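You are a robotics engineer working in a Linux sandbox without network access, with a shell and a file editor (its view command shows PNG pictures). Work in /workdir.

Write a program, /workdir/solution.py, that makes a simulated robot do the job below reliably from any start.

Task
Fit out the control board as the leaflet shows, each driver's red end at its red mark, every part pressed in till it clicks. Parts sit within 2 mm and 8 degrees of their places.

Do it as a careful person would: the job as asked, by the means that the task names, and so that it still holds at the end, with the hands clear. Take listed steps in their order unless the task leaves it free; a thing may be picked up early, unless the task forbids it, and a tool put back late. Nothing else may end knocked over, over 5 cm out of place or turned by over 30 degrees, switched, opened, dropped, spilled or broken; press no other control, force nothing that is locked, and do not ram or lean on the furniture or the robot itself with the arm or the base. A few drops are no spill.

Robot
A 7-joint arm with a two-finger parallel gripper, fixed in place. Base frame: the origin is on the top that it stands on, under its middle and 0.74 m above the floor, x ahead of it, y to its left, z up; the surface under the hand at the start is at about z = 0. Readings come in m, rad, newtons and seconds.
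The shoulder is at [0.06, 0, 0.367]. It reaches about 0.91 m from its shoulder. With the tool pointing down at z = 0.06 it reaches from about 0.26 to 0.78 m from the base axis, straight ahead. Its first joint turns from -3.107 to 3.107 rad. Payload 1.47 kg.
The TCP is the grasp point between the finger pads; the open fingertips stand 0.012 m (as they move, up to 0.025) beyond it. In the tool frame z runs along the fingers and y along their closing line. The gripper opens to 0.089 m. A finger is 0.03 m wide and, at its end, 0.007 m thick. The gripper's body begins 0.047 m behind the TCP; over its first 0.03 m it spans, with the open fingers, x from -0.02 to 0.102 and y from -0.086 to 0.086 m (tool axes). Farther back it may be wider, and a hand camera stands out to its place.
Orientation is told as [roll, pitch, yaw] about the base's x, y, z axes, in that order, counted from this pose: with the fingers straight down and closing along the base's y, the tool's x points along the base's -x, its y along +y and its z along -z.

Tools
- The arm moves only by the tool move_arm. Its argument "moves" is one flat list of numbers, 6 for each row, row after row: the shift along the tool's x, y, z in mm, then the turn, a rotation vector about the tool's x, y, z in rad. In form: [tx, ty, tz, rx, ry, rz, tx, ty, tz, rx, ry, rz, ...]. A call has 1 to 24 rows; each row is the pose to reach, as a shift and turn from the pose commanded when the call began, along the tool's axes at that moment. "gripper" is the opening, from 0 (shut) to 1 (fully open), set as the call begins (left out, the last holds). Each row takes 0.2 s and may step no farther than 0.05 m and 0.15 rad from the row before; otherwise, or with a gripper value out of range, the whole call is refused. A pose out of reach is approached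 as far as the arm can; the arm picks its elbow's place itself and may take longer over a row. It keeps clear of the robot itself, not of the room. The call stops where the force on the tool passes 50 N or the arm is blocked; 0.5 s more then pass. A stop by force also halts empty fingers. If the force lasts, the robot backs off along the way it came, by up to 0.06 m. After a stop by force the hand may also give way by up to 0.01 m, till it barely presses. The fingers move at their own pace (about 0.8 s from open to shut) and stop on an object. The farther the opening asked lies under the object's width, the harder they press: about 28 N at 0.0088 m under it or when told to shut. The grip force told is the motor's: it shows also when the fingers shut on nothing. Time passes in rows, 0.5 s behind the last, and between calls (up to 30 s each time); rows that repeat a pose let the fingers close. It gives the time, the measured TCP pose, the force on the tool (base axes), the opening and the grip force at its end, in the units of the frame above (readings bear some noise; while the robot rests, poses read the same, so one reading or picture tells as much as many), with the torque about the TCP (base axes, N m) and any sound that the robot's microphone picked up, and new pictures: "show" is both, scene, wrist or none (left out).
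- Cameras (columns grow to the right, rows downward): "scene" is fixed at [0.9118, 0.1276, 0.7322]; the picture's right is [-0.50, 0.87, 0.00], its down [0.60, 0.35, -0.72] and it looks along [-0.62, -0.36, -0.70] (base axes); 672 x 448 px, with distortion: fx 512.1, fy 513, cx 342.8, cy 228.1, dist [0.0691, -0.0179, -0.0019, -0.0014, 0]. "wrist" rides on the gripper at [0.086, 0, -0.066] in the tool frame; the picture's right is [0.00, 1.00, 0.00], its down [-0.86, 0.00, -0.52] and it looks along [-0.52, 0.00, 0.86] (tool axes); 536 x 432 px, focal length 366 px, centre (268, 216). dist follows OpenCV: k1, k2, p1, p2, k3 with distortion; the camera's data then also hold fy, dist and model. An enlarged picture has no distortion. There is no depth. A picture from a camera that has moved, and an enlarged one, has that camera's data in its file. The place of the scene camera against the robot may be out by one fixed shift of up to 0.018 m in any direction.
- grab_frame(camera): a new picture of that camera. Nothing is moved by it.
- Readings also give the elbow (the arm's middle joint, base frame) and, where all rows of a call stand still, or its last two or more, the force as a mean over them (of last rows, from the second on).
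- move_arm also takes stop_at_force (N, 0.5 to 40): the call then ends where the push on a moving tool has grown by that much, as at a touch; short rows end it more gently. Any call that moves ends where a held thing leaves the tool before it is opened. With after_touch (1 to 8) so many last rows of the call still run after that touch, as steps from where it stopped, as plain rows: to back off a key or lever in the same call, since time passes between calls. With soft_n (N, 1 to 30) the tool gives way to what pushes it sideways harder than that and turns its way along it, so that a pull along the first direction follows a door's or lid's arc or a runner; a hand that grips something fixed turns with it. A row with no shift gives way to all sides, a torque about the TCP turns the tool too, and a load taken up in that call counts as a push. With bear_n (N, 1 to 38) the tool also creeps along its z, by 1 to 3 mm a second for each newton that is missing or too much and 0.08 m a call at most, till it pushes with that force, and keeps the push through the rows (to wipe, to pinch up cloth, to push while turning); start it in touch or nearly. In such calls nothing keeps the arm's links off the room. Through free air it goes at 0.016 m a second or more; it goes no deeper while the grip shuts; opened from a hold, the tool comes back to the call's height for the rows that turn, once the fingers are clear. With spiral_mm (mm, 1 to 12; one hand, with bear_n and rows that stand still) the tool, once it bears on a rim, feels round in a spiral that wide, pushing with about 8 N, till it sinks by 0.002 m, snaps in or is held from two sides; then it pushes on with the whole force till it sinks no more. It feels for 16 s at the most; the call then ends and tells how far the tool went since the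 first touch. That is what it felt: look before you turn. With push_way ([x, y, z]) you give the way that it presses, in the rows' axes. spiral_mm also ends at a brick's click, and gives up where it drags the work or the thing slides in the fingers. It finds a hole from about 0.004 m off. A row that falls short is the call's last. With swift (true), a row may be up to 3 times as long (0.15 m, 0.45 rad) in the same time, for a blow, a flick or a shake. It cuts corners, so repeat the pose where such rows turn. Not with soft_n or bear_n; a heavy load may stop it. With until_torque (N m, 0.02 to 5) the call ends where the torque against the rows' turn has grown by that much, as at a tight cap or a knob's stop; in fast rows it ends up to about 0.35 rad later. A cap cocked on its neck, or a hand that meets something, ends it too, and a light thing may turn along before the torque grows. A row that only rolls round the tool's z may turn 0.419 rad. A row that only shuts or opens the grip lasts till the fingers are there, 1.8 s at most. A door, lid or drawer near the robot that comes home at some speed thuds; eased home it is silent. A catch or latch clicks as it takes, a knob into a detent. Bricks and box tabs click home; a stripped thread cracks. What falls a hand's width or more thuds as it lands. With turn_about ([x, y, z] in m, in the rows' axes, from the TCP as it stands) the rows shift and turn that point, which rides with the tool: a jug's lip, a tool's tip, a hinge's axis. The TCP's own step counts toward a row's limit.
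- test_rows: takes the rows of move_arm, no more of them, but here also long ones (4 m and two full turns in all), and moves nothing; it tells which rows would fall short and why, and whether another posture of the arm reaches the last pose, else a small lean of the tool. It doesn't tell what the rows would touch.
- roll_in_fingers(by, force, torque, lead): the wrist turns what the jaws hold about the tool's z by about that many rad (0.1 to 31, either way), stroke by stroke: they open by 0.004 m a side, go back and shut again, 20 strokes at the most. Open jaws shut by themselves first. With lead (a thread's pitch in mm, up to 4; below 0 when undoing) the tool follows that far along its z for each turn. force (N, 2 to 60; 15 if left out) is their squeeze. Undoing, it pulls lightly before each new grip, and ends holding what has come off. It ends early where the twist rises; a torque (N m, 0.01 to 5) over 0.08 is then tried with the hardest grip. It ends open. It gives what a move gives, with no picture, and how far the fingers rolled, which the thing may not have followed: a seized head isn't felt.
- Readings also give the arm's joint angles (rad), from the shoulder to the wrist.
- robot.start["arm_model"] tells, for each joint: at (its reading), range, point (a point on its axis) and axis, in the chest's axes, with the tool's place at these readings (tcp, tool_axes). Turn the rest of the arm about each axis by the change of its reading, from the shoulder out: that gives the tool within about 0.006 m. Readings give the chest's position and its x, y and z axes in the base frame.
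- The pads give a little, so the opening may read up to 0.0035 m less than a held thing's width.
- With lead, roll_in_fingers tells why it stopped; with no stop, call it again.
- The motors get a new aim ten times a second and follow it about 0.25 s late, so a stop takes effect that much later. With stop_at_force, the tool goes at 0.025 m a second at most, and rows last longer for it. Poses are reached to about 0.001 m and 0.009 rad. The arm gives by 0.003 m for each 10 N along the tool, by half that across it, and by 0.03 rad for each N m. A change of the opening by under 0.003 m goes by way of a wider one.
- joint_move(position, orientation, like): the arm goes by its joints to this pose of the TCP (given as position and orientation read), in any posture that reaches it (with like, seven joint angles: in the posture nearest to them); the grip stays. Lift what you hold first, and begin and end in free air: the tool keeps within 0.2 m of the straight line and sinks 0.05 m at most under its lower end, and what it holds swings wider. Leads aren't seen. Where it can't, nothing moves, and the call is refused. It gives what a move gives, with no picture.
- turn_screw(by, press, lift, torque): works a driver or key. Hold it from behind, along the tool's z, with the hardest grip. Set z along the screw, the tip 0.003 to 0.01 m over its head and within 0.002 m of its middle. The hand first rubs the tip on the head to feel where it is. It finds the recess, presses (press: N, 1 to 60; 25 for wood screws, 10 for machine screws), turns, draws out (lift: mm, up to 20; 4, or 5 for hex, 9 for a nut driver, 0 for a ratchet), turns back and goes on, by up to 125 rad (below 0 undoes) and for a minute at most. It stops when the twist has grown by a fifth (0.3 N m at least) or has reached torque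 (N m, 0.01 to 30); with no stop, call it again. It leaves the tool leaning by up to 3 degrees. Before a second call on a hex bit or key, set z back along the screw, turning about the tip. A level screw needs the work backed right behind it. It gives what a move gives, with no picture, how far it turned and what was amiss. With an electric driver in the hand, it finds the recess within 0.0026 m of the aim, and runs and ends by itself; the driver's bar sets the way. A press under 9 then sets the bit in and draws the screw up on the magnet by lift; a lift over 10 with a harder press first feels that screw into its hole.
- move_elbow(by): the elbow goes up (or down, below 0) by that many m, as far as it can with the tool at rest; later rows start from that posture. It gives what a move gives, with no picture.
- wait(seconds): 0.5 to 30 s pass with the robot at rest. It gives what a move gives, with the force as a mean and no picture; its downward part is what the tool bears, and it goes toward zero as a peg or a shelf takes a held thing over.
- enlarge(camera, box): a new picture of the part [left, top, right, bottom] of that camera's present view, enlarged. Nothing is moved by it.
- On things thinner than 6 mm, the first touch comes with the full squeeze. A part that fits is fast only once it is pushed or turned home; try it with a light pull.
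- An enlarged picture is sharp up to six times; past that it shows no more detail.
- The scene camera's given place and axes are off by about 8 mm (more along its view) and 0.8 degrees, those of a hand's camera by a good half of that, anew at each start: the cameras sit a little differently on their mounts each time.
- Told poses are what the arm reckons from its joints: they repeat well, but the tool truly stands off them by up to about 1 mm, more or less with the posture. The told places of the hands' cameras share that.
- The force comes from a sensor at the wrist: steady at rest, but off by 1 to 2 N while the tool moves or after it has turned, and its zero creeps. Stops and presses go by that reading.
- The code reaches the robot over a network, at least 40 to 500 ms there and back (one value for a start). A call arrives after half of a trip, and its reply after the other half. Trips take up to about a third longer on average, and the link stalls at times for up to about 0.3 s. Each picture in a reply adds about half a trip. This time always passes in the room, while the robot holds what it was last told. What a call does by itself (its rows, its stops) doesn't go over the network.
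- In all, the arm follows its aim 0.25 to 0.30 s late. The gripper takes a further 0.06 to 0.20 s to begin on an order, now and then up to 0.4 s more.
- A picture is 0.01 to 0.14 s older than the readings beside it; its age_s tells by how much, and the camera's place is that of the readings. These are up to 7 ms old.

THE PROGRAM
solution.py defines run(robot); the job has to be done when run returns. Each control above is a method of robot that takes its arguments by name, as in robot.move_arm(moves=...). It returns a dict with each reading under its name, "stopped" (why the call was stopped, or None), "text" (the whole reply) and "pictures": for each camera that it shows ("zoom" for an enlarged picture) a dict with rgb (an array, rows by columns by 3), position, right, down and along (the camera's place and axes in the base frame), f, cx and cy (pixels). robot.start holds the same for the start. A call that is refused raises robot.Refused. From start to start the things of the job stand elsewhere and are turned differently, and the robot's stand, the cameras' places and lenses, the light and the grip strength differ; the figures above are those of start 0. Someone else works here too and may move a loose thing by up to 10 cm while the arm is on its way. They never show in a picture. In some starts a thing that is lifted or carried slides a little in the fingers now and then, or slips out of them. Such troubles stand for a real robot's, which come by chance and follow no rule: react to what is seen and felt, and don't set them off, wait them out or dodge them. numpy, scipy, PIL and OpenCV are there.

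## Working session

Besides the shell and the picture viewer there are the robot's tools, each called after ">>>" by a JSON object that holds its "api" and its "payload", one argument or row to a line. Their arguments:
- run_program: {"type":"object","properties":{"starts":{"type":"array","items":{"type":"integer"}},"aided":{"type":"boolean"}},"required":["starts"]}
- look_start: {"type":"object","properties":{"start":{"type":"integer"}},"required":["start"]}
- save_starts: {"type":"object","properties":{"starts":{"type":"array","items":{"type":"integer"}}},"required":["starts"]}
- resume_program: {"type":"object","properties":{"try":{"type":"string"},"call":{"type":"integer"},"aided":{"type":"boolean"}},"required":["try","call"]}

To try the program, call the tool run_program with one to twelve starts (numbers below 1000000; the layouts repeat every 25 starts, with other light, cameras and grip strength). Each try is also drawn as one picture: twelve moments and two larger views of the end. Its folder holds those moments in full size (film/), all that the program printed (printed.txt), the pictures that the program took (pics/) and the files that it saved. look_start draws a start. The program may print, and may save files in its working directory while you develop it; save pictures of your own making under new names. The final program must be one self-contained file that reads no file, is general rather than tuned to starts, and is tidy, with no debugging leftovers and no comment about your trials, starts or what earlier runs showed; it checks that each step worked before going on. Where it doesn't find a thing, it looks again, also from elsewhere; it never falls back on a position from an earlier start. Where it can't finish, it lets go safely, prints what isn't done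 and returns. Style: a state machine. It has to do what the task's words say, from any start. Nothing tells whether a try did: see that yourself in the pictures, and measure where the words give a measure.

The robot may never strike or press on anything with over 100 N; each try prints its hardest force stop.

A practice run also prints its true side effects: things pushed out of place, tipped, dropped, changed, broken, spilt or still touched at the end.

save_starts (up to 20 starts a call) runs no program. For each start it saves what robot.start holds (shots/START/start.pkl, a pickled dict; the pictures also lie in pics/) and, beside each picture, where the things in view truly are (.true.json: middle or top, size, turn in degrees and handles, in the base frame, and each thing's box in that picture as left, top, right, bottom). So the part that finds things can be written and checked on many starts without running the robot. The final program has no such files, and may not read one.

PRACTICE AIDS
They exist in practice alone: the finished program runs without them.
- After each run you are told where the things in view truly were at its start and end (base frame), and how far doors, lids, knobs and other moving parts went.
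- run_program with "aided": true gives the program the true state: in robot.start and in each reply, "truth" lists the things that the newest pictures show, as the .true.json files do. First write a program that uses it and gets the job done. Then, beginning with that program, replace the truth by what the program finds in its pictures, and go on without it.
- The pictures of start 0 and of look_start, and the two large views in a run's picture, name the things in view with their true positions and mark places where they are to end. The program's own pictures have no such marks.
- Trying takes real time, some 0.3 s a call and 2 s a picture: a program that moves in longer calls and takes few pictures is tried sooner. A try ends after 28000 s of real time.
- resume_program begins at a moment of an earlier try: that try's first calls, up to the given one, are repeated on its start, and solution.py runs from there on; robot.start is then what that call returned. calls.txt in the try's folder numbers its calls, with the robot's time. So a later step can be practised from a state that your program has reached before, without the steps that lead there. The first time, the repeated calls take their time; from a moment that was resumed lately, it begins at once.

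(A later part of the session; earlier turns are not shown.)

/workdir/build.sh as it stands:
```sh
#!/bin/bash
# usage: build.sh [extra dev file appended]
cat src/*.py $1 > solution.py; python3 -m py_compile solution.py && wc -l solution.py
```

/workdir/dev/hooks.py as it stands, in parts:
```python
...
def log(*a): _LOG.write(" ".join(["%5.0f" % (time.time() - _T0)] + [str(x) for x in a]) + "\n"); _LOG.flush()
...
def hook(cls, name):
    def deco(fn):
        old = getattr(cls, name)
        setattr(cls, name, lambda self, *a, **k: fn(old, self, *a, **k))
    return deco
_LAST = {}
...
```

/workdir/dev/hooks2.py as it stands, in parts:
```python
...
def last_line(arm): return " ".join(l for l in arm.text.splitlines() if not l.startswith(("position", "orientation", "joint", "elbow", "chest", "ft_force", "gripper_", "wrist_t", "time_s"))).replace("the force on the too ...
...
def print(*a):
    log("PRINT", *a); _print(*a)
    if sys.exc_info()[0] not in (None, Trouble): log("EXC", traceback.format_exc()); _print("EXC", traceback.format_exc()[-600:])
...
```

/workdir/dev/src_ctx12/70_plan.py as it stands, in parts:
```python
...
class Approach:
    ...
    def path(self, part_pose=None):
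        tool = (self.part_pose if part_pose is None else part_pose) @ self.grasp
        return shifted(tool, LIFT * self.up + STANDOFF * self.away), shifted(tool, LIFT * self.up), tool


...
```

View /workdir/runs/040_start118/film.png

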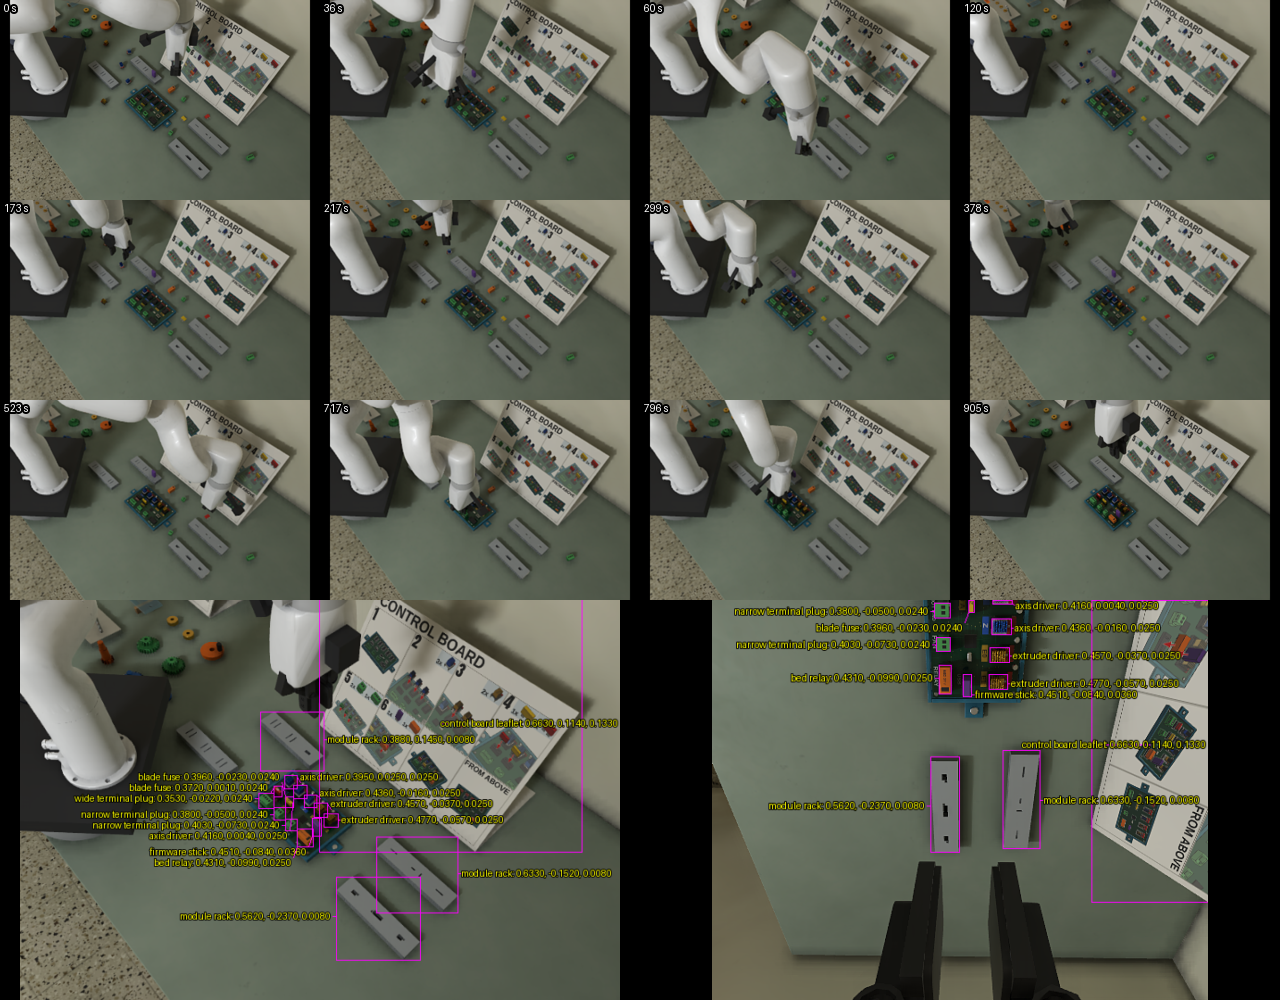

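```bash
cd /workdir; ls runs/040_start118/pics | head -8; ls runs/040_start118/pics | wc -l; python3 - <<'EOF'
import json,os,glob
L=[l.split() for l in open('runs/040_start118/calls.txt')]
t0=0; out=[]
for l in L:
    n,t,k=int(l[0]),float(l[1]),l[3]
    c={'move_arm':'m%.1f'%(t-t0),'joint_move':'J','enlarge':'e','grab_frame':'G','wait':'w'}[k]
    if len(l)>4: c+='<'+' '.join(l[4:])+'>'
    if k=='grab_frame': c='\n%d t%.0f G'%(n,t)
    out.append(c); t0=t
print(' '.join(out)); print(L[-1])
EOF
```

```text
000_scene.json
000_scene.png
000_wrist.json
000_wrist.png
004_wrist.json
004_wrist.png
005_zoom.json
005_zoom.png
440
m1.6 J 
3 t5 G e J 
6 t9 G J e J e J e J e J e J e J 
20 t31 G e e e J 
25 t42 G e e e e e e J 
33 t58 G e e J 
37 t66 G J 
39 t69 G J 
41 t72 G e e J 
45 t81 G e e e J 
50 t114 G J J 
53 t120 G e J 
56 t129 G J 
58 t133 G e m4.9 J e m3.0 e m1.8 w m1.7 m1.7 e J e m2.5 e e m1.8 e e e m4.7 m2.3 m1.7 m1.9 e m2.0 J 
86 t172 G e m3.5 J e m3.2 e m1.9 w m1.7 m1.7 e J J e m2.6 e e m1.9 e e e m4.6 m2.2 m1.4 m1.9 e m2.0 J 
115 t213 G e m3.4 J e m3.4 e m1.9 w m1.7 m1.7 e J J e m2.5 e e m1.9 e e e m1.1 e m4.1 m2.2 m1.5 m1.9 e m2.2 J 
146 t263 G e m5.0 J J J J m1.9 J J J 
157 t284 G e m4.5 J J J J m1.8 J J J 
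168 t307 G e m4.5 J e m3.3 e m1.9 w m1.7 m1.7 e J J e e J e m2.6 e e m1.8 e e e m1.1 e m1.1 e m1.1 e m1.0 m3.9 m2.2 m1.5 m1.8 e m2.0 J 
207 t354 G e e e m12.9 J e m3.1 e m2.0 w m1.7 m1.8 e J J e m2.6 e e m1.8 e e e m1.2 e m1.2 e m1.1 e m1.1 m3.9 m2.2 m1.7 m1.9 e m1.9 J 
245 t420 G e m5.6 J e m3.1 e m1.6 w m1.7 m1.7 e J J e m3.2 m2.5 m1.5 m1.9 m1.7 J 
266 t460 G e e m4.4 J J e m3.0 e m1.9 w m1.7 m1.7 e e J J J J J J J e m2.4 e e m1.7 e e e m3.0 m2.0 m3.2 m3.7 m1.5 m2.0 e m1.8 J 
305 t518 G e m4.7 J m2.7 m3.5 m1.9 m1.9 J 
314 t536 G e m4.9 J e m3.3 e m1.8 w m1.7 m1.7 e J J J e m3.0 m2.5 m1.5 m1.9 m1.6 J 
336 t571 G e m4.8 J J e m3.1 e m1.8 w m1.6 m1.7 e J J J J J e e J e m4.2 e e m1.7 e e e m2.1 e m3.7 m2.0 m2.4 m4.5 m3.3 m1.5 m1.9 e m1.9 J 
377 t638 G e m5.2 J e m3.0 e m1.6 w m1.7 m1.7 e J e m3.2 e e m1.6 e e e m3.1 m2.0 m2.3 m3.4 m4.3 m3.7 m1.5 m1.9 e m1.8 J 
409 t690 G e e m4.0 J e m3.1 e m1.8 w m1.7 m1.7 e J J e m3.4 e e m1.4 e e e m1.9 e m1.9 e m3.8 m2.1 m2.4 m3.4 m4.2 m3.7 m1.7 m2.0 e m1.8 J 
447 t752 G e m3.5 J e m3.0 e m1.8 w m1.7 m1.7 e J J J J e m2.5 e e m1.7 e e e m3.2 m2.0 m2.3 m2.8 m4.3 m3.4 m1.5 m1.9 e m1.8 J 
482 t803 G e m3.9 J e m3.2 e m1.9 w m1.6 m1.7 e J J e m2.5 e e m1.6 e e e m1.1 e m2.7 m2.0 m2.9 m3.6 m3.3 m1.5 m1.8 e m2.1 J 
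516 t855 G e m3.9 J e m3.3 e m1.7 w m1.8 m1.7 e J e m2.6 e e m1.5 e e e m4.2 m2.5 m3.7 m2.9 m1.7 m1.8 e J
['544', '904.6', 's', 'joint_move']
```

```bash
cd /workdir; head -5 runs/040_start118/calls.txt; python3 - <<'EOF'
import glob,os,json
for run in sorted(glob.glob('runs/040_start*')):
    L=[l.split() for l in open(run+'/calls.txt')]
    P=sorted(int(os.path.basename(p)[:3]) for p in glob.glob(run+'/pics/*.png'))[2:]
    C=[int(l[0]) for l in L if l[3] in('enlarge','grab_frame')]
    off=0; ch=[]
    for c,p in zip(C,P):
        if p-c!=off: ch.append((c,p-c-off)); off=p-c
    print(run,len(L),len(P),len(C),L[0][1],ch)
EOF
cat runs/040_start118/pics/000_wrist.json | tr -d ' \n' | cut -c1-400; echo; grep -n "^ *[0-9]* *swing False" runs/03[5-8]_start*/log.txt | wc -l;  grep -h "^ *[0-9]* *! t[0-4] " runs/0[23]*/log.txt | cut -c1-230 | head
```

```text
1 1.6 s move_arm
2 5.2 s joint_move
3 5.4 s grab_frame
4 5.9 s enlarge
5 9.3 s joint_move
runs/040_start114 612 238 238 1.7 [(4, 1), (9, 1), (13, 1), (17, 1), (19, 1), (23, 1), (28, 1), (31, 1), (35, 1), (37, 1), (40, 1), (43, 1), (44, 1), (46, 1), (50, 1), (53, 1), (58, 1), (64, 1), (71, 1), (74, 1), (93, 1), (96, 1), (102, 1), (111, 1), (123, 1), (131, 1), (138, 1), (145, 1), (158, 1), (169, 1), (177, 1), (189, 1), (209, 1), (220, 1), (244, 1), (254, 1), (274, 1), (281, 1), (315, 1), (323, 1), (346, 1), (363, 1), (387, 1), (416, 1), (430, 1), (457, 1), (478, 1), (510, 1), (530, 3), (535, 1), (560, 1), (594, 1)]
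runs/040_start115 637 247 247 1.2 [(6, 1), (12, 1), (16, 1), (20, 1), (24, 1), (27, 1), (29, 1), (32, 1), (35, 1), (38, 1), (40, 1), (44, 1), (48, 1), (52, 2), (58, 1), (63, 1), (70, 1), (89, 2), (96, 1), (106, 1), (123, 1), (130, 1), (137, 1), (150, 1), (163, 1), (168, 1), (178, 1), (190, 1), (199, 1), (221, 1), (228, 1), (247, 1), (253, 1), (284, 1), (299, 1), (307, 1), (325, 1), (334, 1), (355, 1), (384, 1), (398, 1), (419, 1), (447, 1), (483, 1), (499, 1), (526, 1), (559, 1), (593, 1), (627, 1)]
runs/040_start116 625 241 241 1.3 [(3, 1), (6, 1), (9, 1), (11, 1), (15, 1), (17, 1), (21, 1), (24, 1), (27, 1), (32, 2), (36, 1), (39, 1), (43, 1), (46, 1), (51, 1), (53, 1), (55, 1), (59, 1), (66, 1), (69, 1), (81, 1), (84, 1), (88, 1), (95, 1), (105, 1), (110, 1), (117, 1), (129, 1), (133, 1), (143, 1), (162, 1), (170, 1), (180, 1), (196, 1), (210, 1), (224, 1), (236, 1), (255, 1), (269, 1), (287, 1), (294, 1), (314, 1), (333, 1), (355, 1), (385, 1), (399, 1), (422, 1), (445, 1), (478, 1), (497, 1), (522, 1), (556, 1), (589, 1), (624, 1)]
runs/040_start117 583 236 236 1.2 [(6, 1), (12, 1), (16, 1), (20, 1), (24, 1), (27, 1), (30, 1), (33, 1), (36, 1), (38, 1), (40, 1), (44, 1), (48, 1), (55, 2), (62, 1), (65, 1), (70, 1), (79, 1), (82, 1), (86, 1), (93, 1), (100, 1), (116, 1), (120, 1), (125, 1), (132, 1), (137, 1), (142, 1), (152, 1), (164, 1), (172, 1), (186, 1), (198, 1), (214, 1), (224, 1), (239, 1), (251, 1), (275, 1), (282, 1), (301, 1), (313, 1), (334, 1), (352, 1), (375, 1), (389, 1), (408, 1), (438, 1), (457, 1), (493, 1), (511, 1), (543, 1), (575, 1)]
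runs/040_start118 544 218 218 1.6 [(3, 1), (8, 1), (12, 1), (16, 1), (20, 1), (25, 2), (28, 1), (31, 1), (35, 1), (37, 1), (41, 1), (45, 1), (48, 1), (50, 1), (53, 1), (56, 1), (62, 1), (69, 1), (74, 1), (83, 1), (90, 1), (97, 1), (100, 1), (112, 1), (119, 1), (126, 1), (129, 1), (143, 1), (157, 5), (168, 4), (174, 1), (190, 1), (207, 1), (213, 1), (225, 1), (249, 1), (259, 1), (272, 1), (288, 1), (290, 1), (314, 1), (325, 1), (341, 1), (362, 1), (381, 1), (406, 1), (426, 1), (451, 1), (479, 1), (513, 1), (543, 1)]
runs/040_start119 971 420 420 1.6 [(6, 1), (10, 1), (14, 1), (16, 1), (20, 1), (25, 1), (27, 1), (31, 1), (33, 1), (36, 1), (39, 1), (41, 2), (45, 1), (49, 1), (51, 1), (57, 1), (65, 1), (77, 1), (84, -3), (86, -2), (91, -5), (94, -2), (96, -2), (97, -1), (99, -2), (100, -1), (101, -1), (103, -1), (110, -3), (113, 3), (115, 1), (118, -1), (120, -1), (125, -3), (130, -3), (133, 2), (135, 3), (136, 3), (139, -1), (141, 2), (149, -1), (152, -2), (153, 4), (156, -1), (158, -1), (163, -3), (167, -2), (170, 1), (173, 6), (174, 2), (176, -1), (181, -1), (184, -1), (185, 4), (188, -2), (190, 2), (195, -3), (201, -3), (203, -1), (207, 5), (208, 2), (214, -5), (218, 1), (219, 5), (222, -2), (224, 3), (229, -3), (233, -1), (240, -6), (245, 3), (247, 1), (252, -4), (258, -1), (261, 4), (263, -1), (264, 3), (265, 6), (267, -1), (269, 3), (273, -2), (274, 4), (279, 1), (280, 2), (285, -1), (287, -1), (292, -3), (293, 1), (294, 3), (298, -3), (300, 3), (302, -1), (304, -1), (307, -1), (310, 1), (312, 4), (316, 2), (318, -1), (320, -1), (325, -3), (326, 1), (327, 2), (331, -2), (333, 1), (336, -2), (339, -2), (346, -3), (347, 1), (348, 5), (352, -3), (354, 3), (356, -1), (361, -4), (362, 2), (364, 1), (372, -6), (373, 4), (377, -3), (379, -1), (384, -1), (392, -6), (394, 1),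 (395, 4), (397, -1), (398, 1), (399, 8), (402, -2), (403, 3), (404, 1), (408, 1), (410, 6), (416, -2), (419, -1), (425, -5), (427, 2), (431, -3), (433, 3), (435, -1), (437, -1), (438, 2), (439, 2), (441, 1), (443, 5), (446, -1), (447, 3), (450, -1), (459, -4), (461, 1), (465, -2), (467, 1), (469, -1), (471, -1), (482, -7), (486, -1), (487, 4), (490, -2), (492, -1), (497, -1), (503, -4), (510, -5), (511, 1), (515, -2), (517, 8), (522, -1), (528, -2), (531, 4), (533, -1), (534, 5), (535, 6), (537, -1), (544, -3), (547, -1), (548, 4), (552, 3), (559, -4), (560, 1), (565, -4), (573, -7), (574, 1), (577, 4), (579, 1), (584, -4), (588, 1), (591, 4), (593, -1), (594, 4), (595, 8), (597, -1), (606, -6), (609, -1), (610, 4), (614, -3), (616, 1), (621, -3), (626, -1), (630, 9), (631, 2), (633, -1), (635, 2), (644, 1), (647, -1), (649, 1), (658, -8), (661, -2), (662, 1), (665, -1), (672, 1), (676, -2), (678, 1), (681, -1), (682, 8), (683, 2), (685, -1), (687, 1), (696, 3), (700, -2), (702, 1), (705, -2), (707, -1), (718, -7), (722, -2), (723, 4), (726, -2), (728, -1), (733, -1), (737, -2), (739, 1), (740, 1), (743, 8), (744, 4), (746, -1), (748, 1), (757, 2), (760, -1), (762, 1), (764, -1), (766, -1), (773, -3), (774, 1), (775, 4), (779, -3), (781, 3), (784, -2), (786, -1), (793, -3), (794, 1), (795, 4), (798, -2), (800, 3), (802, -1), (804, -1), (806, 1), (811, -3), (812, 1), (813, 4), (817, -3), (819, 2), (821, -1), (824, -2), (825, 1), (826, 1), (829, -1), (830, 5), (833, -1), (835, 2), (837, -1), (842, -4), (843, 1), (844, 2), (848, -3), (850, 2), (853, -2), (856, -2), (859, -1), (865, -4), (866, 1), (867, 4), (871, -3), (873, 3), (876, -2), (879, -2), (881, 1), (886, -2), (887, 2), (888, 6), (900, -11), (903, 2), (905, -1), (911, 1), (916, -3), (917, 4), (920, -2), (922, -1),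 (923, 12), (925, -1), (926, 1), (927, 1), (935, -7), (939, 1), (942, 2), (944, -1), (949, -2), (950, 1), (954, -3), (959, -1), (960, 7), (961, 2), (963, -1), (970, -4)]
runs/040_start120 527 214 214 1.0 [(6, 1), (8, 1), (12, 1), (16, 1), (20, 1), (25, 1), (29, 1), (32, 1), (34, 1), (37, 1), (40, 1), (42, 1), (46, 1), (49, 1), (53, 1), (54, 1), (56, 1), (58, 1), (64, 1), (66, 1), (73, 1), (85, 1), (88, 1), (99, 1), (106, 1), (120, 1), (127, 1), (137, 1), (149, 1), (156, 1), (163, 1), (179, 1), (188, 1), (203, 1), (220, 1), (234, 1), (246, 1), (266, 1), (287, 1), (291, 1), (308, 1), (324, 1), (346, 1), (365, 1), (386, 1), (407, 1), (426, 1), (459, 1), (478, 1), (505, 1)]
runs/040_start121 577 221 221 1.4 [(4, 1), (9, 1), (13, 1), (17, 1), (21, 1), (25, 1), (27, 1), (30, 1), (35, 1), (38, 1), (41, 1), (43, 1), (48, 1), (52, 1), (54, 1), (60, 1), (67, 1), (70, 1), (84, 1), (87, 1), (93, 1), (100, 1), (109, 1), (118, 1), (127, 1), (138, 1), (157, 1), (161, 1), (166, 1), (175, 1), (187, 1), (202, 1), (218, 1), (226, 1), (243, 1), (255, 1), (277, 1), (291, 1), (295, 1), (314, 1), (332, 1), (351, 1), (381, 1), (389, 1), (409, 1), (437, 1), (466, 1), (483, 1), (513, 1), (541, 1), (576, 1)]
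{"position":[0.4165,-0.0123,0.3147],"right":[0.002,1.0,0.0005],"down":[0.8565,-0.0019,0.5162],"along":[0.5162,-0.0006,-0.8565],"f":365.5,"cx":268.0,"cy":216.0,"age_s":0.043}

26
```

```bash
cd /workdir; cat > solution.py <<'EOF'
def run(robot):
    print(" | ".join(l for l in robot.start["text"].splitlines() if not l.startswith(("chest", "elbow")))[:600])
EOF
python3 - <<'EOF'
L=[l.split() for l in open('/workdir/runs/040_start119/calls.txt')]
t0=0; out=[]
for l in L:
    n,t,k=int(l[0]),float(l[1]),l[3]
    c={'move_arm':'m','joint_move':'J','enlarge':'e','grab_frame':'G','wait':'w'}[k]
    if k=='grab_frame': c='\n%d t%.0f G'%(n,t)
    out.append(c); t0=t
print(''.join(out))
EOF
```

```text
mJ
3 t4 GeJ
6 t10 GJeJeJeJeJeJeJ
20 t35 GeeeeeeeJ
29 t52 GeeJ
33 t61 GeJ
36 t66 GeeeJ
41 t97 GJ
43 t102 GJ
45 t106 GeeJ
49 t114 GJ
51 t139 GemJememwmmeeJemeemeeemmmmemJ
80 t176 GemJememwmmeeJemeemeeemememmmmemJ
113 t214 GeemJememwmmeeJJJemeemeeememememmmmmemJ
152 t261 GemJememwmmeeJJemeemeeememmmmemJ
184 t301 GemJememwmmeeJJJJemeemeeemmmmmemJ
217 t342 GeemJememwmmeeJJemmmmmJ
240 t384 GemJJememwmmeeJJJJemeemeeemememmweeemmmeeememememmmweeemmmeeememeJJemeemeeememememmmweeemmmeeemmemmememmmweeemmmeeemeJJJJeeJemmmmmJJ
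372 t512 GemJJememwmmeeJJJJJJemeemeeemweeemmmeeemmemmemmemmmmweeemmmeeemeJeeeJemeemeeememememmmweeemmmeeememememmmmmmmmemJJ
486 t643 GemJememwmmeeJJJJemmmmmJ
510 t682 GemJJememwmmeeJJJJemeemeeememmmmmmemJ
547 t734 GeemJememwmmeeJJJJemmmmmJJ
573 t783 GemJememwmmeeJJemeemeeememmmmmmmmemJ
609 t836 GemJJememwmmeeJemeemeeememememmmweeemmeeemmmmmmmmemJ
661 t901 GemJememwmmeeJJemeemeeememememmmweeemmmeeemmemememmmmmmmmemJJ
722 t970 GemJememwmmeeJJemeemeeememememmmweeemmeeememememmmweeemmmeeemmemememmmweeemmeeememememmmweeemmmeeememweeemmeeememememmmweeemmmeeemmemmemmemmmmweeemmmeeemmemmememmmweeemmJmmmmmmmJ
900 t1190 GeJ
903 t1192 GJ
905 t1195 GemJememwmmeeJJemeemeeemmmmmmmemJ
938 t1241 GemJememwmmeeJJJemeemeeememmmmmmeJ
```

>>> {"api": "resume_program", "payload": {
  "try": "040_start118",
  "call": 313
}}

```text
start 118: the program ran to its end; ended at 535 s after 0 calls; force stops 0; side effects: none; picture: runs/041_start118/film.png
truly, at the start (base frame, m): axis driver middle [0.309, 0.24, 0.012], turned 98.0 degrees; extruder driver middle [0.239, -0.022, 0.012], turned 56.0 degrees; axis driver middle [0.322, 0.079, 0.012], turned -45.0 degrees; extruder driver middle [0.201, 0.285, 0.012], turned 151.0 degrees; axis driver middle [0.285, 0.161, 0.012], turned -151.0 degrees; firmware stick middle [0.424, 0.108, 0.027], turned -46.0 degrees; narrow terminal plug middle [0.546, 0.001, 0.01], turned -117.0 degrees; wide terminal plug middle [0.772, -0.227, 0.01], turned 25.0 degrees; narrow terminal plug middle [0.499, -0.148, 0.01], turned -27.0 degrees; blade fuse middle [0.545, -0.081, 0.002], turned 131.0 degrees; bed relay middle [0.499, 0.044, 0.012], turned 40.0 degrees; blade fuse middle [0.638, -0.068, 0.002], turned -143.0 degrees; control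 board leaflet middle [0.663, 0.114, 0.133], turned -44.0 degrees; module rack middle [0.633, -0.152, 0.008], turned -45.0 degrees; module rack middle [0.388, 0.145, 0.008], turned -46.0 degrees; module rack middle [0.562, -0.237, 0.008], turned -45.0 degrees
truly, at the end (base frame, m): axis driver middle [0.436, -0.016, 0.025], turned -45.0 degrees; extruder driver middle [0.457, -0.037, 0.025], turned -44.0 degrees; axis driver middle [0.395, 0.025, 0.025], turned -45.0 degrees; extruder driver middle [0.477, -0.057, 0.025], turned -45.0 degrees; axis driver middle [0.416, 0.004, 0.025], turned -45.0 degrees; firmware stick middle [0.424, 0.108, 0.027], turned -46.0 degrees; narrow terminal plug middle [0.546, 0.001, 0.01], turned -117.0 degrees; wide terminal plug middle [0.772, -0.227, 0.01], turned 25.0 degrees; narrow terminal plug middle [0.499, -0.148, 0.01], turned -27.0 degrees; blade fuse middle [0.396, -0.023, 0.024], turned 135.0 degrees; bed relay middle [0.499, 0.044, 0.012], turned 40.0 degrees; blade fuse middle [0.61, -0.052, 0.002], turned -130.0 degrees; module rack middle [0.633, -0.152, 0.008], turned -45.0 degrees; control board leaflet middle [0.663, 0.114, 0.133], turned -44.0 degrees; module rack middle [0.562, -0.237, 0.008], turned -45.0 degrees; module rack middle [0.388, 0.145, 0.008], turned -46.0 degrees
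time_s: 535.4 | position: [0.6001, -0.0481, 0.082] | orientation: [-0.002, 0.001, 1.176] | ft_force: [-0.1, 0.2, 0.0] | wrist_torque: [-0.02, -0.02, 0.0] | gripper_width: 0.0504 | gripper_force: 0.0 | joint angles: [-0.096, 0.627, 0.007, 1.939, -0.012, 0.576, 1.885]
```

>>> {"api": "resume_program", "payload": {
  "try": "040_start118",
  "call": 544
}}

```text
start 118: the program ran to its end; ended at 901 s after 0 calls; force stops 0; side effects: none; picture: runs/042_start118/film.png
truly, at the start (base frame, m): axis driver middle [0.309, 0.24, 0.012], turned 98.0 degrees; extruder driver middle [0.239, -0.022, 0.012], turned 56.0 degrees; axis driver middle [0.322, 0.079, 0.012], turned -45.0 degrees; extruder driver middle [0.201, 0.285, 0.012], turned 151.0 degrees; axis driver middle [0.285, 0.161, 0.012], turned -151.0 degrees; firmware stick middle [0.424, 0.108, 0.027], turned -46.0 degrees; narrow terminal plug middle [0.546, 0.001, 0.01], turned -117.0 degrees; wide terminal plug middle [0.772, -0.227, 0.01], turned 25.0 degrees; narrow terminal plug middle [0.499, -0.148, 0.01], turned -27.0 degrees; blade fuse middle [0.545, -0.081, 0.002], turned 131.0 degrees; bed relay middle [0.499, 0.044, 0.012], turned 40.0 degrees; blade fuse middle [0.638, -0.068, 0.002], turned -143.0 degrees; control board leaflet middle [0.663, 0.114, 0.133], turned -44.0 degrees; module rack middle [0.633, -0.152, 0.008], turned -45.0 degrees; module rack middle [0.388, 0.145, 0.008], turned -46.0 degrees; module rack middle [0.562, -0.237, 0.008], turned -45.0 degrees
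truly, at the end (base frame, m): axis driver middle [0.436, -0.016, 0.025], turned -45.0 degrees; extruder driver middle [0.457, -0.037, 0.025], turned -44.0 degrees; axis driver middle [0.395, 0.025, 0.025], turned -45.0 degrees; extruder driver middle [0.477, -0.057, 0.025], turned -45.0 degrees; axis driver middle [0.416, 0.004, 0.025], turned -45.0 degrees; firmware stick middle [0.451, -0.084, 0.036], turned 135.0 degrees; narrow terminal plug middle [0.545, 0.0, 0.01], turned -117.0 degrees; wide terminal plug middle [0.353, -0.022, 0.024], turned -45.0 degrees; narrow terminal plug middle [0.38, -0.05, 0.024], turned -45.0 degrees; blade fuse middle [0.396, -0.023, 0.024], turned 135.0 degrees; bed relay middle [0.431, -0.099, 0.025], turned -45.0 degrees; blade fuse middle [0.372, 0.001, 0.024], turned -45.0 degrees; control board leaflet middle [0.663, 0.114, 0.133], turned -44.0 degrees; module rack middle [0.562, -0.237, 0.008], turned -45.0 degrees; module rack middle [0.633, -0.152, 0.008], turned -45.0 degrees; module rack middle [0.388, 0.145, 0.008], turned -46.0 degrees
time_s: 900.5 | position: [0.4499, -0.0843, 0.38] | orientation: [0.0, -0.006, -0.787] | ft_force: [0.2, -0.1, -0.1] | wrist_torque: [0.01, 0.04, 0.0] | gripper_width: 0.016 | gripper_force: 0.0 | joint angles: [-0.197, -0.269, -0.012, 2.168, -0.007, 1.237, -2.562]
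```

```bash
cd /workdir; cp dev/final_v1.py solution.py; grep -h "   ! t" runs/0[23]*/log.txt | sed 's/.*\] //; s/[0-9][0-9.]*/N/g' | sort | uniq -c | sort -rn | cut -c1-230 | head -20; echo; grep -H "   ! t" runs/0[23]*/log.txt | grep -i "over\|pass\|block\|limit" | cut -c1-260 | head -20
```

```text
   1007 heard: snap stopped in row N: force
    533 stopped in row N: force
    217 heard: snap
     30 stopped in row N: the held thing left the tool; the commanded pose is now the measured one
     25 stopped: the held thing left the tool; the commanded pose is now the measured one
      5 heard: thud stopped: the held thing left the tool; the commanded pose is now the measured one
      2 heard: thud
      1 heard: pop
```

```bash
cd /workdir; cat > dev/hooks4.py <<'EOF'

@hook(Arm, "note")
def _(old, self, reply):
    old(self, reply)
    odd = self.stopped and "as much as was asked" not in str(self.stopped) and "left the tool" not in str(self.stopped)
    if odd or np.linalg.norm(self.force) > 14: log("   HARD" if odd else "   LOAD", _LAST.get("state"), "t%.0f" % reply["time_s"], self.tool[:3, 3], "F", self.force, last_line(self))
EOF
./build.sh "dev/hooks.py dev/hooks2.py dev/hooks4.py" && python3 -c "exec(compile(open('solution.py').read().replace('open(\"log.txt\"','open(\"/tmp/l.txt\"'),'s','exec'),{}); print('loads')"
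```

```text
2557 solution.py
loads
```

>>> {"api": "run_program", "payload": {
  "starts": [118,119,122,123,124,125]
}}

```text
start 118: the program ran to its end; ended at 1260 s after 743 calls; force stops 0; side effects: none; picture: runs/043_start118/film.png
truly, at the start (base frame, m): axis driver middle [0.309, 0.24, 0.012], turned 98.0 degrees; extruder driver middle [0.239, -0.022, 0.012], turned 56.0 degrees; axis driver middle [0.322, 0.079, 0.012], turned -45.0 degrees; extruder driver middle [0.201, 0.285, 0.012], turned 151.0 degrees; axis driver middle [0.285, 0.161, 0.012], turned -151.0 degrees; firmware stick middle [0.424, 0.108, 0.027], turned -46.0 degrees; narrow terminal plug middle [0.546, 0.001, 0.01], turned -117.0 degrees; wide terminal plug middle [0.772, -0.227, 0.01], turned 25.0 degrees; narrow terminal plug middle [0.499, -0.148, 0.01], turned -27.0 degrees; blade fuse middle [0.545, -0.081, 0.002], turned 131.0 degrees; bed relay middle [0.499, 0.044, 0.012], turned 40.0 degrees; blade fuse middle [0.638, -0.068, 0.002], turned -143.0 degrees; control board leaflet middle [0.663, 0.114, 0.133], turned -44.0 degrees; module rack middle [0.633, -0.152, 0.008], turned -45.0 degrees; module rack middle [0.388, 0.145, 0.008], turned -46.0 degrees; module rack middle [0.562, -0.237, 0.008], turned -45.0 degrees
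truly, at the end (base frame, m): axis driver middle [0.436, -0.016, 0.025], turned -45.0 degrees; extruder driver middle [0.457, -0.037, 0.025], turned -45.0 degrees; axis driver middle [0.395, 0.025, 0.025], turned -45.0 degrees; extruder driver middle [0.477, -0.057, 0.025], turned -45.0 degrees; axis driver middle [0.416, 0.004, 0.025], turned -45.0 degrees; firmware stick middle [0.452, -0.083, 0.036], turned -46.0 degrees; narrow terminal plug middle [0.403, -0.073, 0.024], turned -45.0 degrees; wide terminal plug middle [0.352, -0.022, 0.024], turned -45.0 degrees; narrow terminal plug middle [0.38, -0.05, 0.024], turned -45.0 degrees; blade fuse middle [0.396, -0.023, 0.024], turned -45.0 degrees; bed relay middle [0.431, -0.099, 0.025], turned -45.0 degrees; blade fuse middle [0.372, 0.001, 0.024], turned -45.0 degrees; control board leaflet middle [0.663, 0.114, 0.133], turned -44.0 degrees; module rack middle [0.633, -0.152, 0.008], turned -45.0 degrees; module rack middle [0.562, -0.237, 0.008], turned -45.0 degrees; module rack middle [0.388, 0.145, 0.008], turned -46.0 degrees
Trouble: the arm did not get through (the held thing left the tool; the commanded pose is now the measured one).
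Trouble: the arm did not get through (the held thing left the tool; the commanded pose is now the measured one).
Trouble: the arm did not get through (the held thing left the tool; the commanded pose is now the measured one).
All parts are fitted.

start 119: the program ran to its end; ended at 4484 s after 762 calls; force stops 0; side effects: none; picture: runs/043_start119/film.png
truly, at the start (base frame, m): axis driver middle [0.127, 0.622, 0.012], turned 13.0 degrees; extruder driver middle [0.1, 0.39, 0.012], turned 24.0 degrees; axis driver middle [0.359, 0.367, 0.012], turned -30.0 degrees; extruder driver middle [0.174, 0.635, 0.012], turned 58.0 degrees; axis driver middle [0.336, 0.473, 0.012], turned -78.0 degrees; firmware stick middle [0.413, 0.495, 0.027], turned -83.0 degrees; narrow terminal plug middle [0.171, 0.224, 0.01], turned -9.0 degrees; wide terminal plug middle [0.433, 0.245, 0.01], turned -129.0 degrees; narrow terminal plug middle [0.149, 0.185, 0.01], turned -35.0 degrees; blade fuse middle [0.397, 0.204, 0.002], turned -90.0 degrees; bed relay middle [0.46, 0.016, 0.012], turned 45.0 degrees; blade fuse middle [0.289, 0.115, 0.002], turned -115.0 degrees; module rack middle [0.23, 0.575, 0.008], turned -90.0 degrees
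truly, at the end (base frame, m): axis driver middle [0.127, 0.622, 0.012], turned 13.0 degrees; extruder driver middle [0.1, 0.39, 0.012], turned 24.0 degrees; axis driver middle [0.359, 0.367, 0.012], turned -30.0 degrees; extruder driver middle [0.174, 0.635, 0.012], turned 58.0 degrees; axis driver middle [0.336, 0.473, 0.012], turned -78.0 degrees; firmware stick middle [0.413, 0.495, 0.027], turned -83.0 degrees; narrow terminal plug middle [0.171, 0.224, 0.01], turned -9.0 degrees; wide terminal plug middle [0.433, 0.245, 0.01], turned -129.0 degrees; narrow terminal plug middle [0.149, 0.185, 0.01], turned -35.0 degrees; blade fuse middle [0.397, 0.204, 0.002], turned -90.0 degrees; blade fuse middle [0.289, 0.115, 0.002], turned -115.0 degrees; module rack middle [0.34, 0.095, 0.008], turned -90.0 degrees; control board leaflet middle [0.57, 0.297, 0.133], turned -92.0 degrees; module rack middle [0.23, 0.085, 0.008], turned -90.0 degrees; module rack middle [0.407, 0.547, 0.008], turned -83.0 degrees; module rack middle [0.23, 0.575, 0.008], turned -90.0 degrees
Trouble: the hand met something on its way.
DEV CAP

start 122: the program ran to its end; ended at 851 s after 541 calls; force stops 0; side effects: none; picture: runs/043_start122/film.png
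truly, at the start (base frame, m): axis driver middle [0.321, -0.097, 0.012], turned 107.0 degrees; extruder driver middle [0.279, -0.037, 0.012], turned -62.0 degrees; axis driver middle [0.514, -0.003, 0.012], turned -158.0 degrees; extruder driver middle [0.497, 0.162, 0.012], turned -88.0 degrees; axis driver middle [0.51, 0.114, 0.012], turned 139.0 degrees; firmware stick middle [0.467, 0.04, 0.027], turned -44.0 degrees; narrow terminal plug middle [0.59, -0.209, 0.018], turned -164.0 degrees; wide terminal plug middle [0.466, -0.278, 0.01], turned 12.0 degrees; narrow terminal plug middle [0.593, -0.371, 0.01], turned 141.0 degrees; blade fuse middle [0.675, -0.152, 0.002], turned 29.0 degrees; bed relay middle [0.546, -0.039, 0.012], turned -35.0 degrees; blade fuse middle [0.614, -0.087, 0.002], turned 96.0 degrees; module rack middle [0.43, 0.076, 0.008], turned -44.0 degrees; module rack middle [0.322, 0.003, 0.008], turned -45.0 degrees; control board leaflet middle [0.774, 0.028, 0.133], turned -44.0 degrees; output pulley middle [0.202, 0.152, 0.007], turned -45.0 degrees
truly, at the end (base frame, m): axis driver middle [0.522, -0.102, 0.025], turned -45.0 degrees; extruder driver middle [0.563, -0.143, 0.025], turned -45.0 degrees; axis driver middle [0.501, -0.081, 0.025], turned -44.0 degrees; extruder driver middle [0.583, -0.163, 0.025], turned -45.0 degrees; axis driver middle [0.542, -0.122, 0.025], turned -45.0 degrees; firmware stick middle [0.557, -0.19, 0.036], turned 136.0 degrees; narrow terminal plug middle [0.486, -0.156, 0.024], turned -45.0 degrees; wide terminal plug middle [0.459, -0.128, 0.024], turned -45.0 degrees; narrow terminal plug middle [0.51, -0.179, 0.024], turned -45.0 degrees; blade fuse middle [0.503, -0.129, 0.024],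 turned -45.0 degrees; bed relay middle [0.537, -0.205, 0.025], turned -45.0 degrees; blade fuse middle [0.478, -0.105, 0.024], turned -45.0 degrees; module rack middle [0.668, -0.343, 0.008], turned -45.0 degrees; control board leaflet middle [0.774, 0.028, 0.133], turned -44.0 degrees; module rack middle [0.739, -0.258, 0.008], turned -45.0 degrees
All parts are fitted.

start 123: the program ran to its end; ended at 1034 s after 544 calls; force stops 0; side effects: none; picture: runs/043_start123/film.png
truly, at the start (base frame, m): axis driver middle [0.181, -0.146, 0.012], turned 70.0 degrees; extruder driver middle [0.056, -0.321, 0.012], turned 33.0 degrees; axis driver middle [0.27, -0.348, 0.012], turned 174.0 degrees; extruder driver middle [0.375, -0.139, 0.012], turned -78.0 degrees; axis driver middle [0.321, -0.267, 0.012], turned 32.0 degrees; firmware stick middle [0.245, -0.272, 0.027], turned -86.0 degrees; narrow terminal plug middle [0.274, -0.426, 0.01], turned -135.0 degrees; wide terminal plug middle [0.291, -0.479, 0.01], turned 111.0 degrees; narrow terminal plug middle [0.329, -0.568, 0.01], turned -56.0 degrees; blade fuse middle [0.25, -0.539, 0.002], turned -121.0 degrees; bed relay middle [0.321, -0.432, 0.012], turned 168.0 degrees; blade fuse middle [-0.054, -0.685, 0.002], turned -97.0 degrees; control board leaflet middle [0.464, -0.412, 0.133], turned -88.0 degrees; module rack middle [0.241, -0.22, 0.008], turned -86.0 degrees; module rack middle [0.24, -0.655, 0.008], turned -90.0 degrees; module rack middle [0.13, -0.665, 0.008], turned -90.0 degrees
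truly, at the end (base frame, m): axis driver middle [0.197, -0.42, 0.025], turned -90.0 degrees; extruder driver middle [0.197, -0.449, 0.025], turned -90.0 degrees; axis driver middle [0.197, -0.362, 0.025], turned -90.0 degrees; extruder driver middle [0.197, -0.478, 0.025], turned -90.0 degrees; axis driver middle [0.197, -0.391, 0.025], turned -90.0 degrees; firmware stick middle [0.16, -0.478, 0.036], turned 90.0 degrees; narrow terminal plug middle [0.134, -0.404, 0.024], turned -90.0 degrees; wide terminal plug middle [0.134, -0.365, 0.024], turned -90.0 degrees; narrow terminal plug middle [0.134, -0.437, 0.024], turned -90.0 degrees; blade fuse middle [0.164, -0.396, 0.024], turned -90.0 degrees; bed relay middle [0.135, -0.475, 0.025], turned -90.0 degrees; blade fuse middle [0.164, -0.363, 0.024], turned -90.0 degrees; module rack middle [0.13, -0.665, 0.008], turned -90.0 degrees; module rack middle [0.24, -0.655, 0.008], turned -90.0 degrees; control board leaflet middle [0.464, -0.412, 0.133], turned -88.0 degrees
Trouble: the part is no longer between the fingers.
All parts are fitted.

start 124: the program ran to its end; ended at 810 s after 568 calls; force stops 0; side effects: none; picture: runs/043_start124/film.png
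truly, at the start (base frame, m): axis driver middle [0.511, 0.412, 0.012], turned 132.0 degrees; extruder driver middle [0.653, 0.283, 0.012], turned 120.0 degrees; axis driver middle [0.393, 0.319, 0.012], turned 74.0 degrees; extruder driver middle [0.713, 0.303, 0.012], turned 164.0 degrees; axis driver middle [0.661, 0.196, 0.012], turned 75.0 degrees; firmware stick middle [0.69, 0.097, 0.027], turned -119.0 degrees; narrow terminal plug middle [0.21, 0.106, 0.01], turned 50.0 degrees; wide terminal plug middle [0.32, 0.065, 0.007], turned -83.0 degrees; narrow terminal plug middle [0.301, -0.032, 0.01], turned 176.0 degrees; blade fuse middle [0.465, -0.022, 0.002], turned -22.0 degrees; bed relay middle [0.561, 0.172, 0.012], turned -76.0 degrees; blade fuse middle [0.281, 0.159, 0.002], turned 135.0 degrees; control board leaflet middle [0.537, -0.162, 0.133], turned -129.0 degrees; module rack middle [0.308, -0.102, 0.008], turned -135.0 degrees; module rack middle [0.223, -0.032, 0.008], turned -135.0 degrees
truly, at the end (base frame, m): axis driver middle [0.443, 0.094, 0.025], turned -135.0 degrees; extruder driver middle [0.423, 0.074, 0.025], turned -135.0 degrees; axis driver middle [0.464, 0.115, 0.025], turned -135.0 degrees; extruder driver middle [0.402, 0.053, 0.025], turned -135.0 degrees; axis driver middle [0.484, 0.135, 0.025], turned -135.0 degrees; firmware stick middle [0.376, 0.08, 0.036], turned 45.0 degrees; narrow terminal plug middle [0.41, 0.15, 0.024], turned -135.0 degrees; wide terminal plug middle [0.437, 0.178, 0.024], turned -135.0 degrees; narrow terminal plug middle [0.386, 0.127, 0.024], turned -135.0 degrees; blade fuse middle [0.437, 0.135, 0.024], turned -135.0 degrees; bed relay middle [0.361, 0.099, 0.025], turned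 -136.0 degrees; blade fuse middle [0.461, 0.159, 0.024], turned -135.0 degrees; control board leaflet middle [0.537, -0.162, 0.133], turned -129.0 degrees; module rack middle [0.223, -0.032, 0.008], turned -135.0 degrees; module rack middle [0.308, -0.102, 0.008], turned -135.0 degrees
All parts are fitted.

start 125: the program ran to its end; ended at 1187 s after 781 calls; force stops 0; side effects: none; picture: runs/043_start125/film.png
truly, at the start (base frame, m): axis driver middle [0.606, -0.075, 0.02], turned -150.0 degrees; extruder driver middle [0.475, -0.245, 0.012], turned -141.0 degrees; axis driver middle [0.434, -0.238, 0.007], turned -180.0 degrees; extruder driver middle [0.643, -0.296, 0.012], turned 54.0 degrees; axis driver middle [0.421, -0.397, 0.012], turned -165.0 degrees; firmware stick middle [0.482, -0.343, 0.027], turned 178.0 degrees; narrow terminal plug middle [0.149, -0.411, 0.01], turned -42.0 degrees; wide terminal plug middle [-0.013, -0.175, 0.01], turned -4.0 degrees; narrow terminal plug middle [-0.044, -0.357, 0.01], turned 16.0 degrees; blade fuse middle [0.195, -0.423, 0.002], turned 57.0 degrees; bed relay middle [0.151, -0.068, 0.012], turned -105.0 degrees; blade fuse middle [0.295, -0.416, 0.002], turned 15.0 degrees; control board leaflet middle [0.267, -0.561, 0.133], turned -179.0 degrees; module rack middle [0.534, -0.345, 0.008], turned 178.0 degrees; module rack middle [0.095, -0.34, 0.008], turned 180.0 degrees
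truly, at the end (base frame, m): axis driver middle [0.33, -0.297, 0.025], turned 180.0 degrees; extruder driver middle [0.301, -0.297, 0.025], turned -180.0 degrees; axis driver middle [0.388, -0.297, 0.025], turned -180.0 degrees; extruder driver middle [0.272, -0.297, 0.025], turned -180.0 degrees; axis driver middle [0.359, -0.297, 0.025], turned -180.0 degrees; firmware stick middle [0.272, -0.26, 0.036], turned -1.0 degrees; narrow terminal plug middle [0.346, -0.234, 0.024], turned 180.0 degrees; wide terminal plug middle [0.385, -0.234, 0.024], turned 180.0 degrees; narrow terminal plug middle [0.313, -0.234, 0.024], turned -180.0 degrees; blade fuse middle [0.354, -0.264, 0.024], turned 180.0 degrees; bed relay middle [0.275, -0.235, 0.025], turned 180.0 degrees; blade fuse middle [0.388, -0.264, 0.024], turned -180.0 degrees; module rack middle [0.085, -0.23, 0.008], turned 180.0 degrees; control board leaflet middle [0.267, -0.561, 0.133], turned -179.0 degrees; module rack middle [0.095, -0.34, 0.008], turned 180.0 degrees
All parts are fitted.
```

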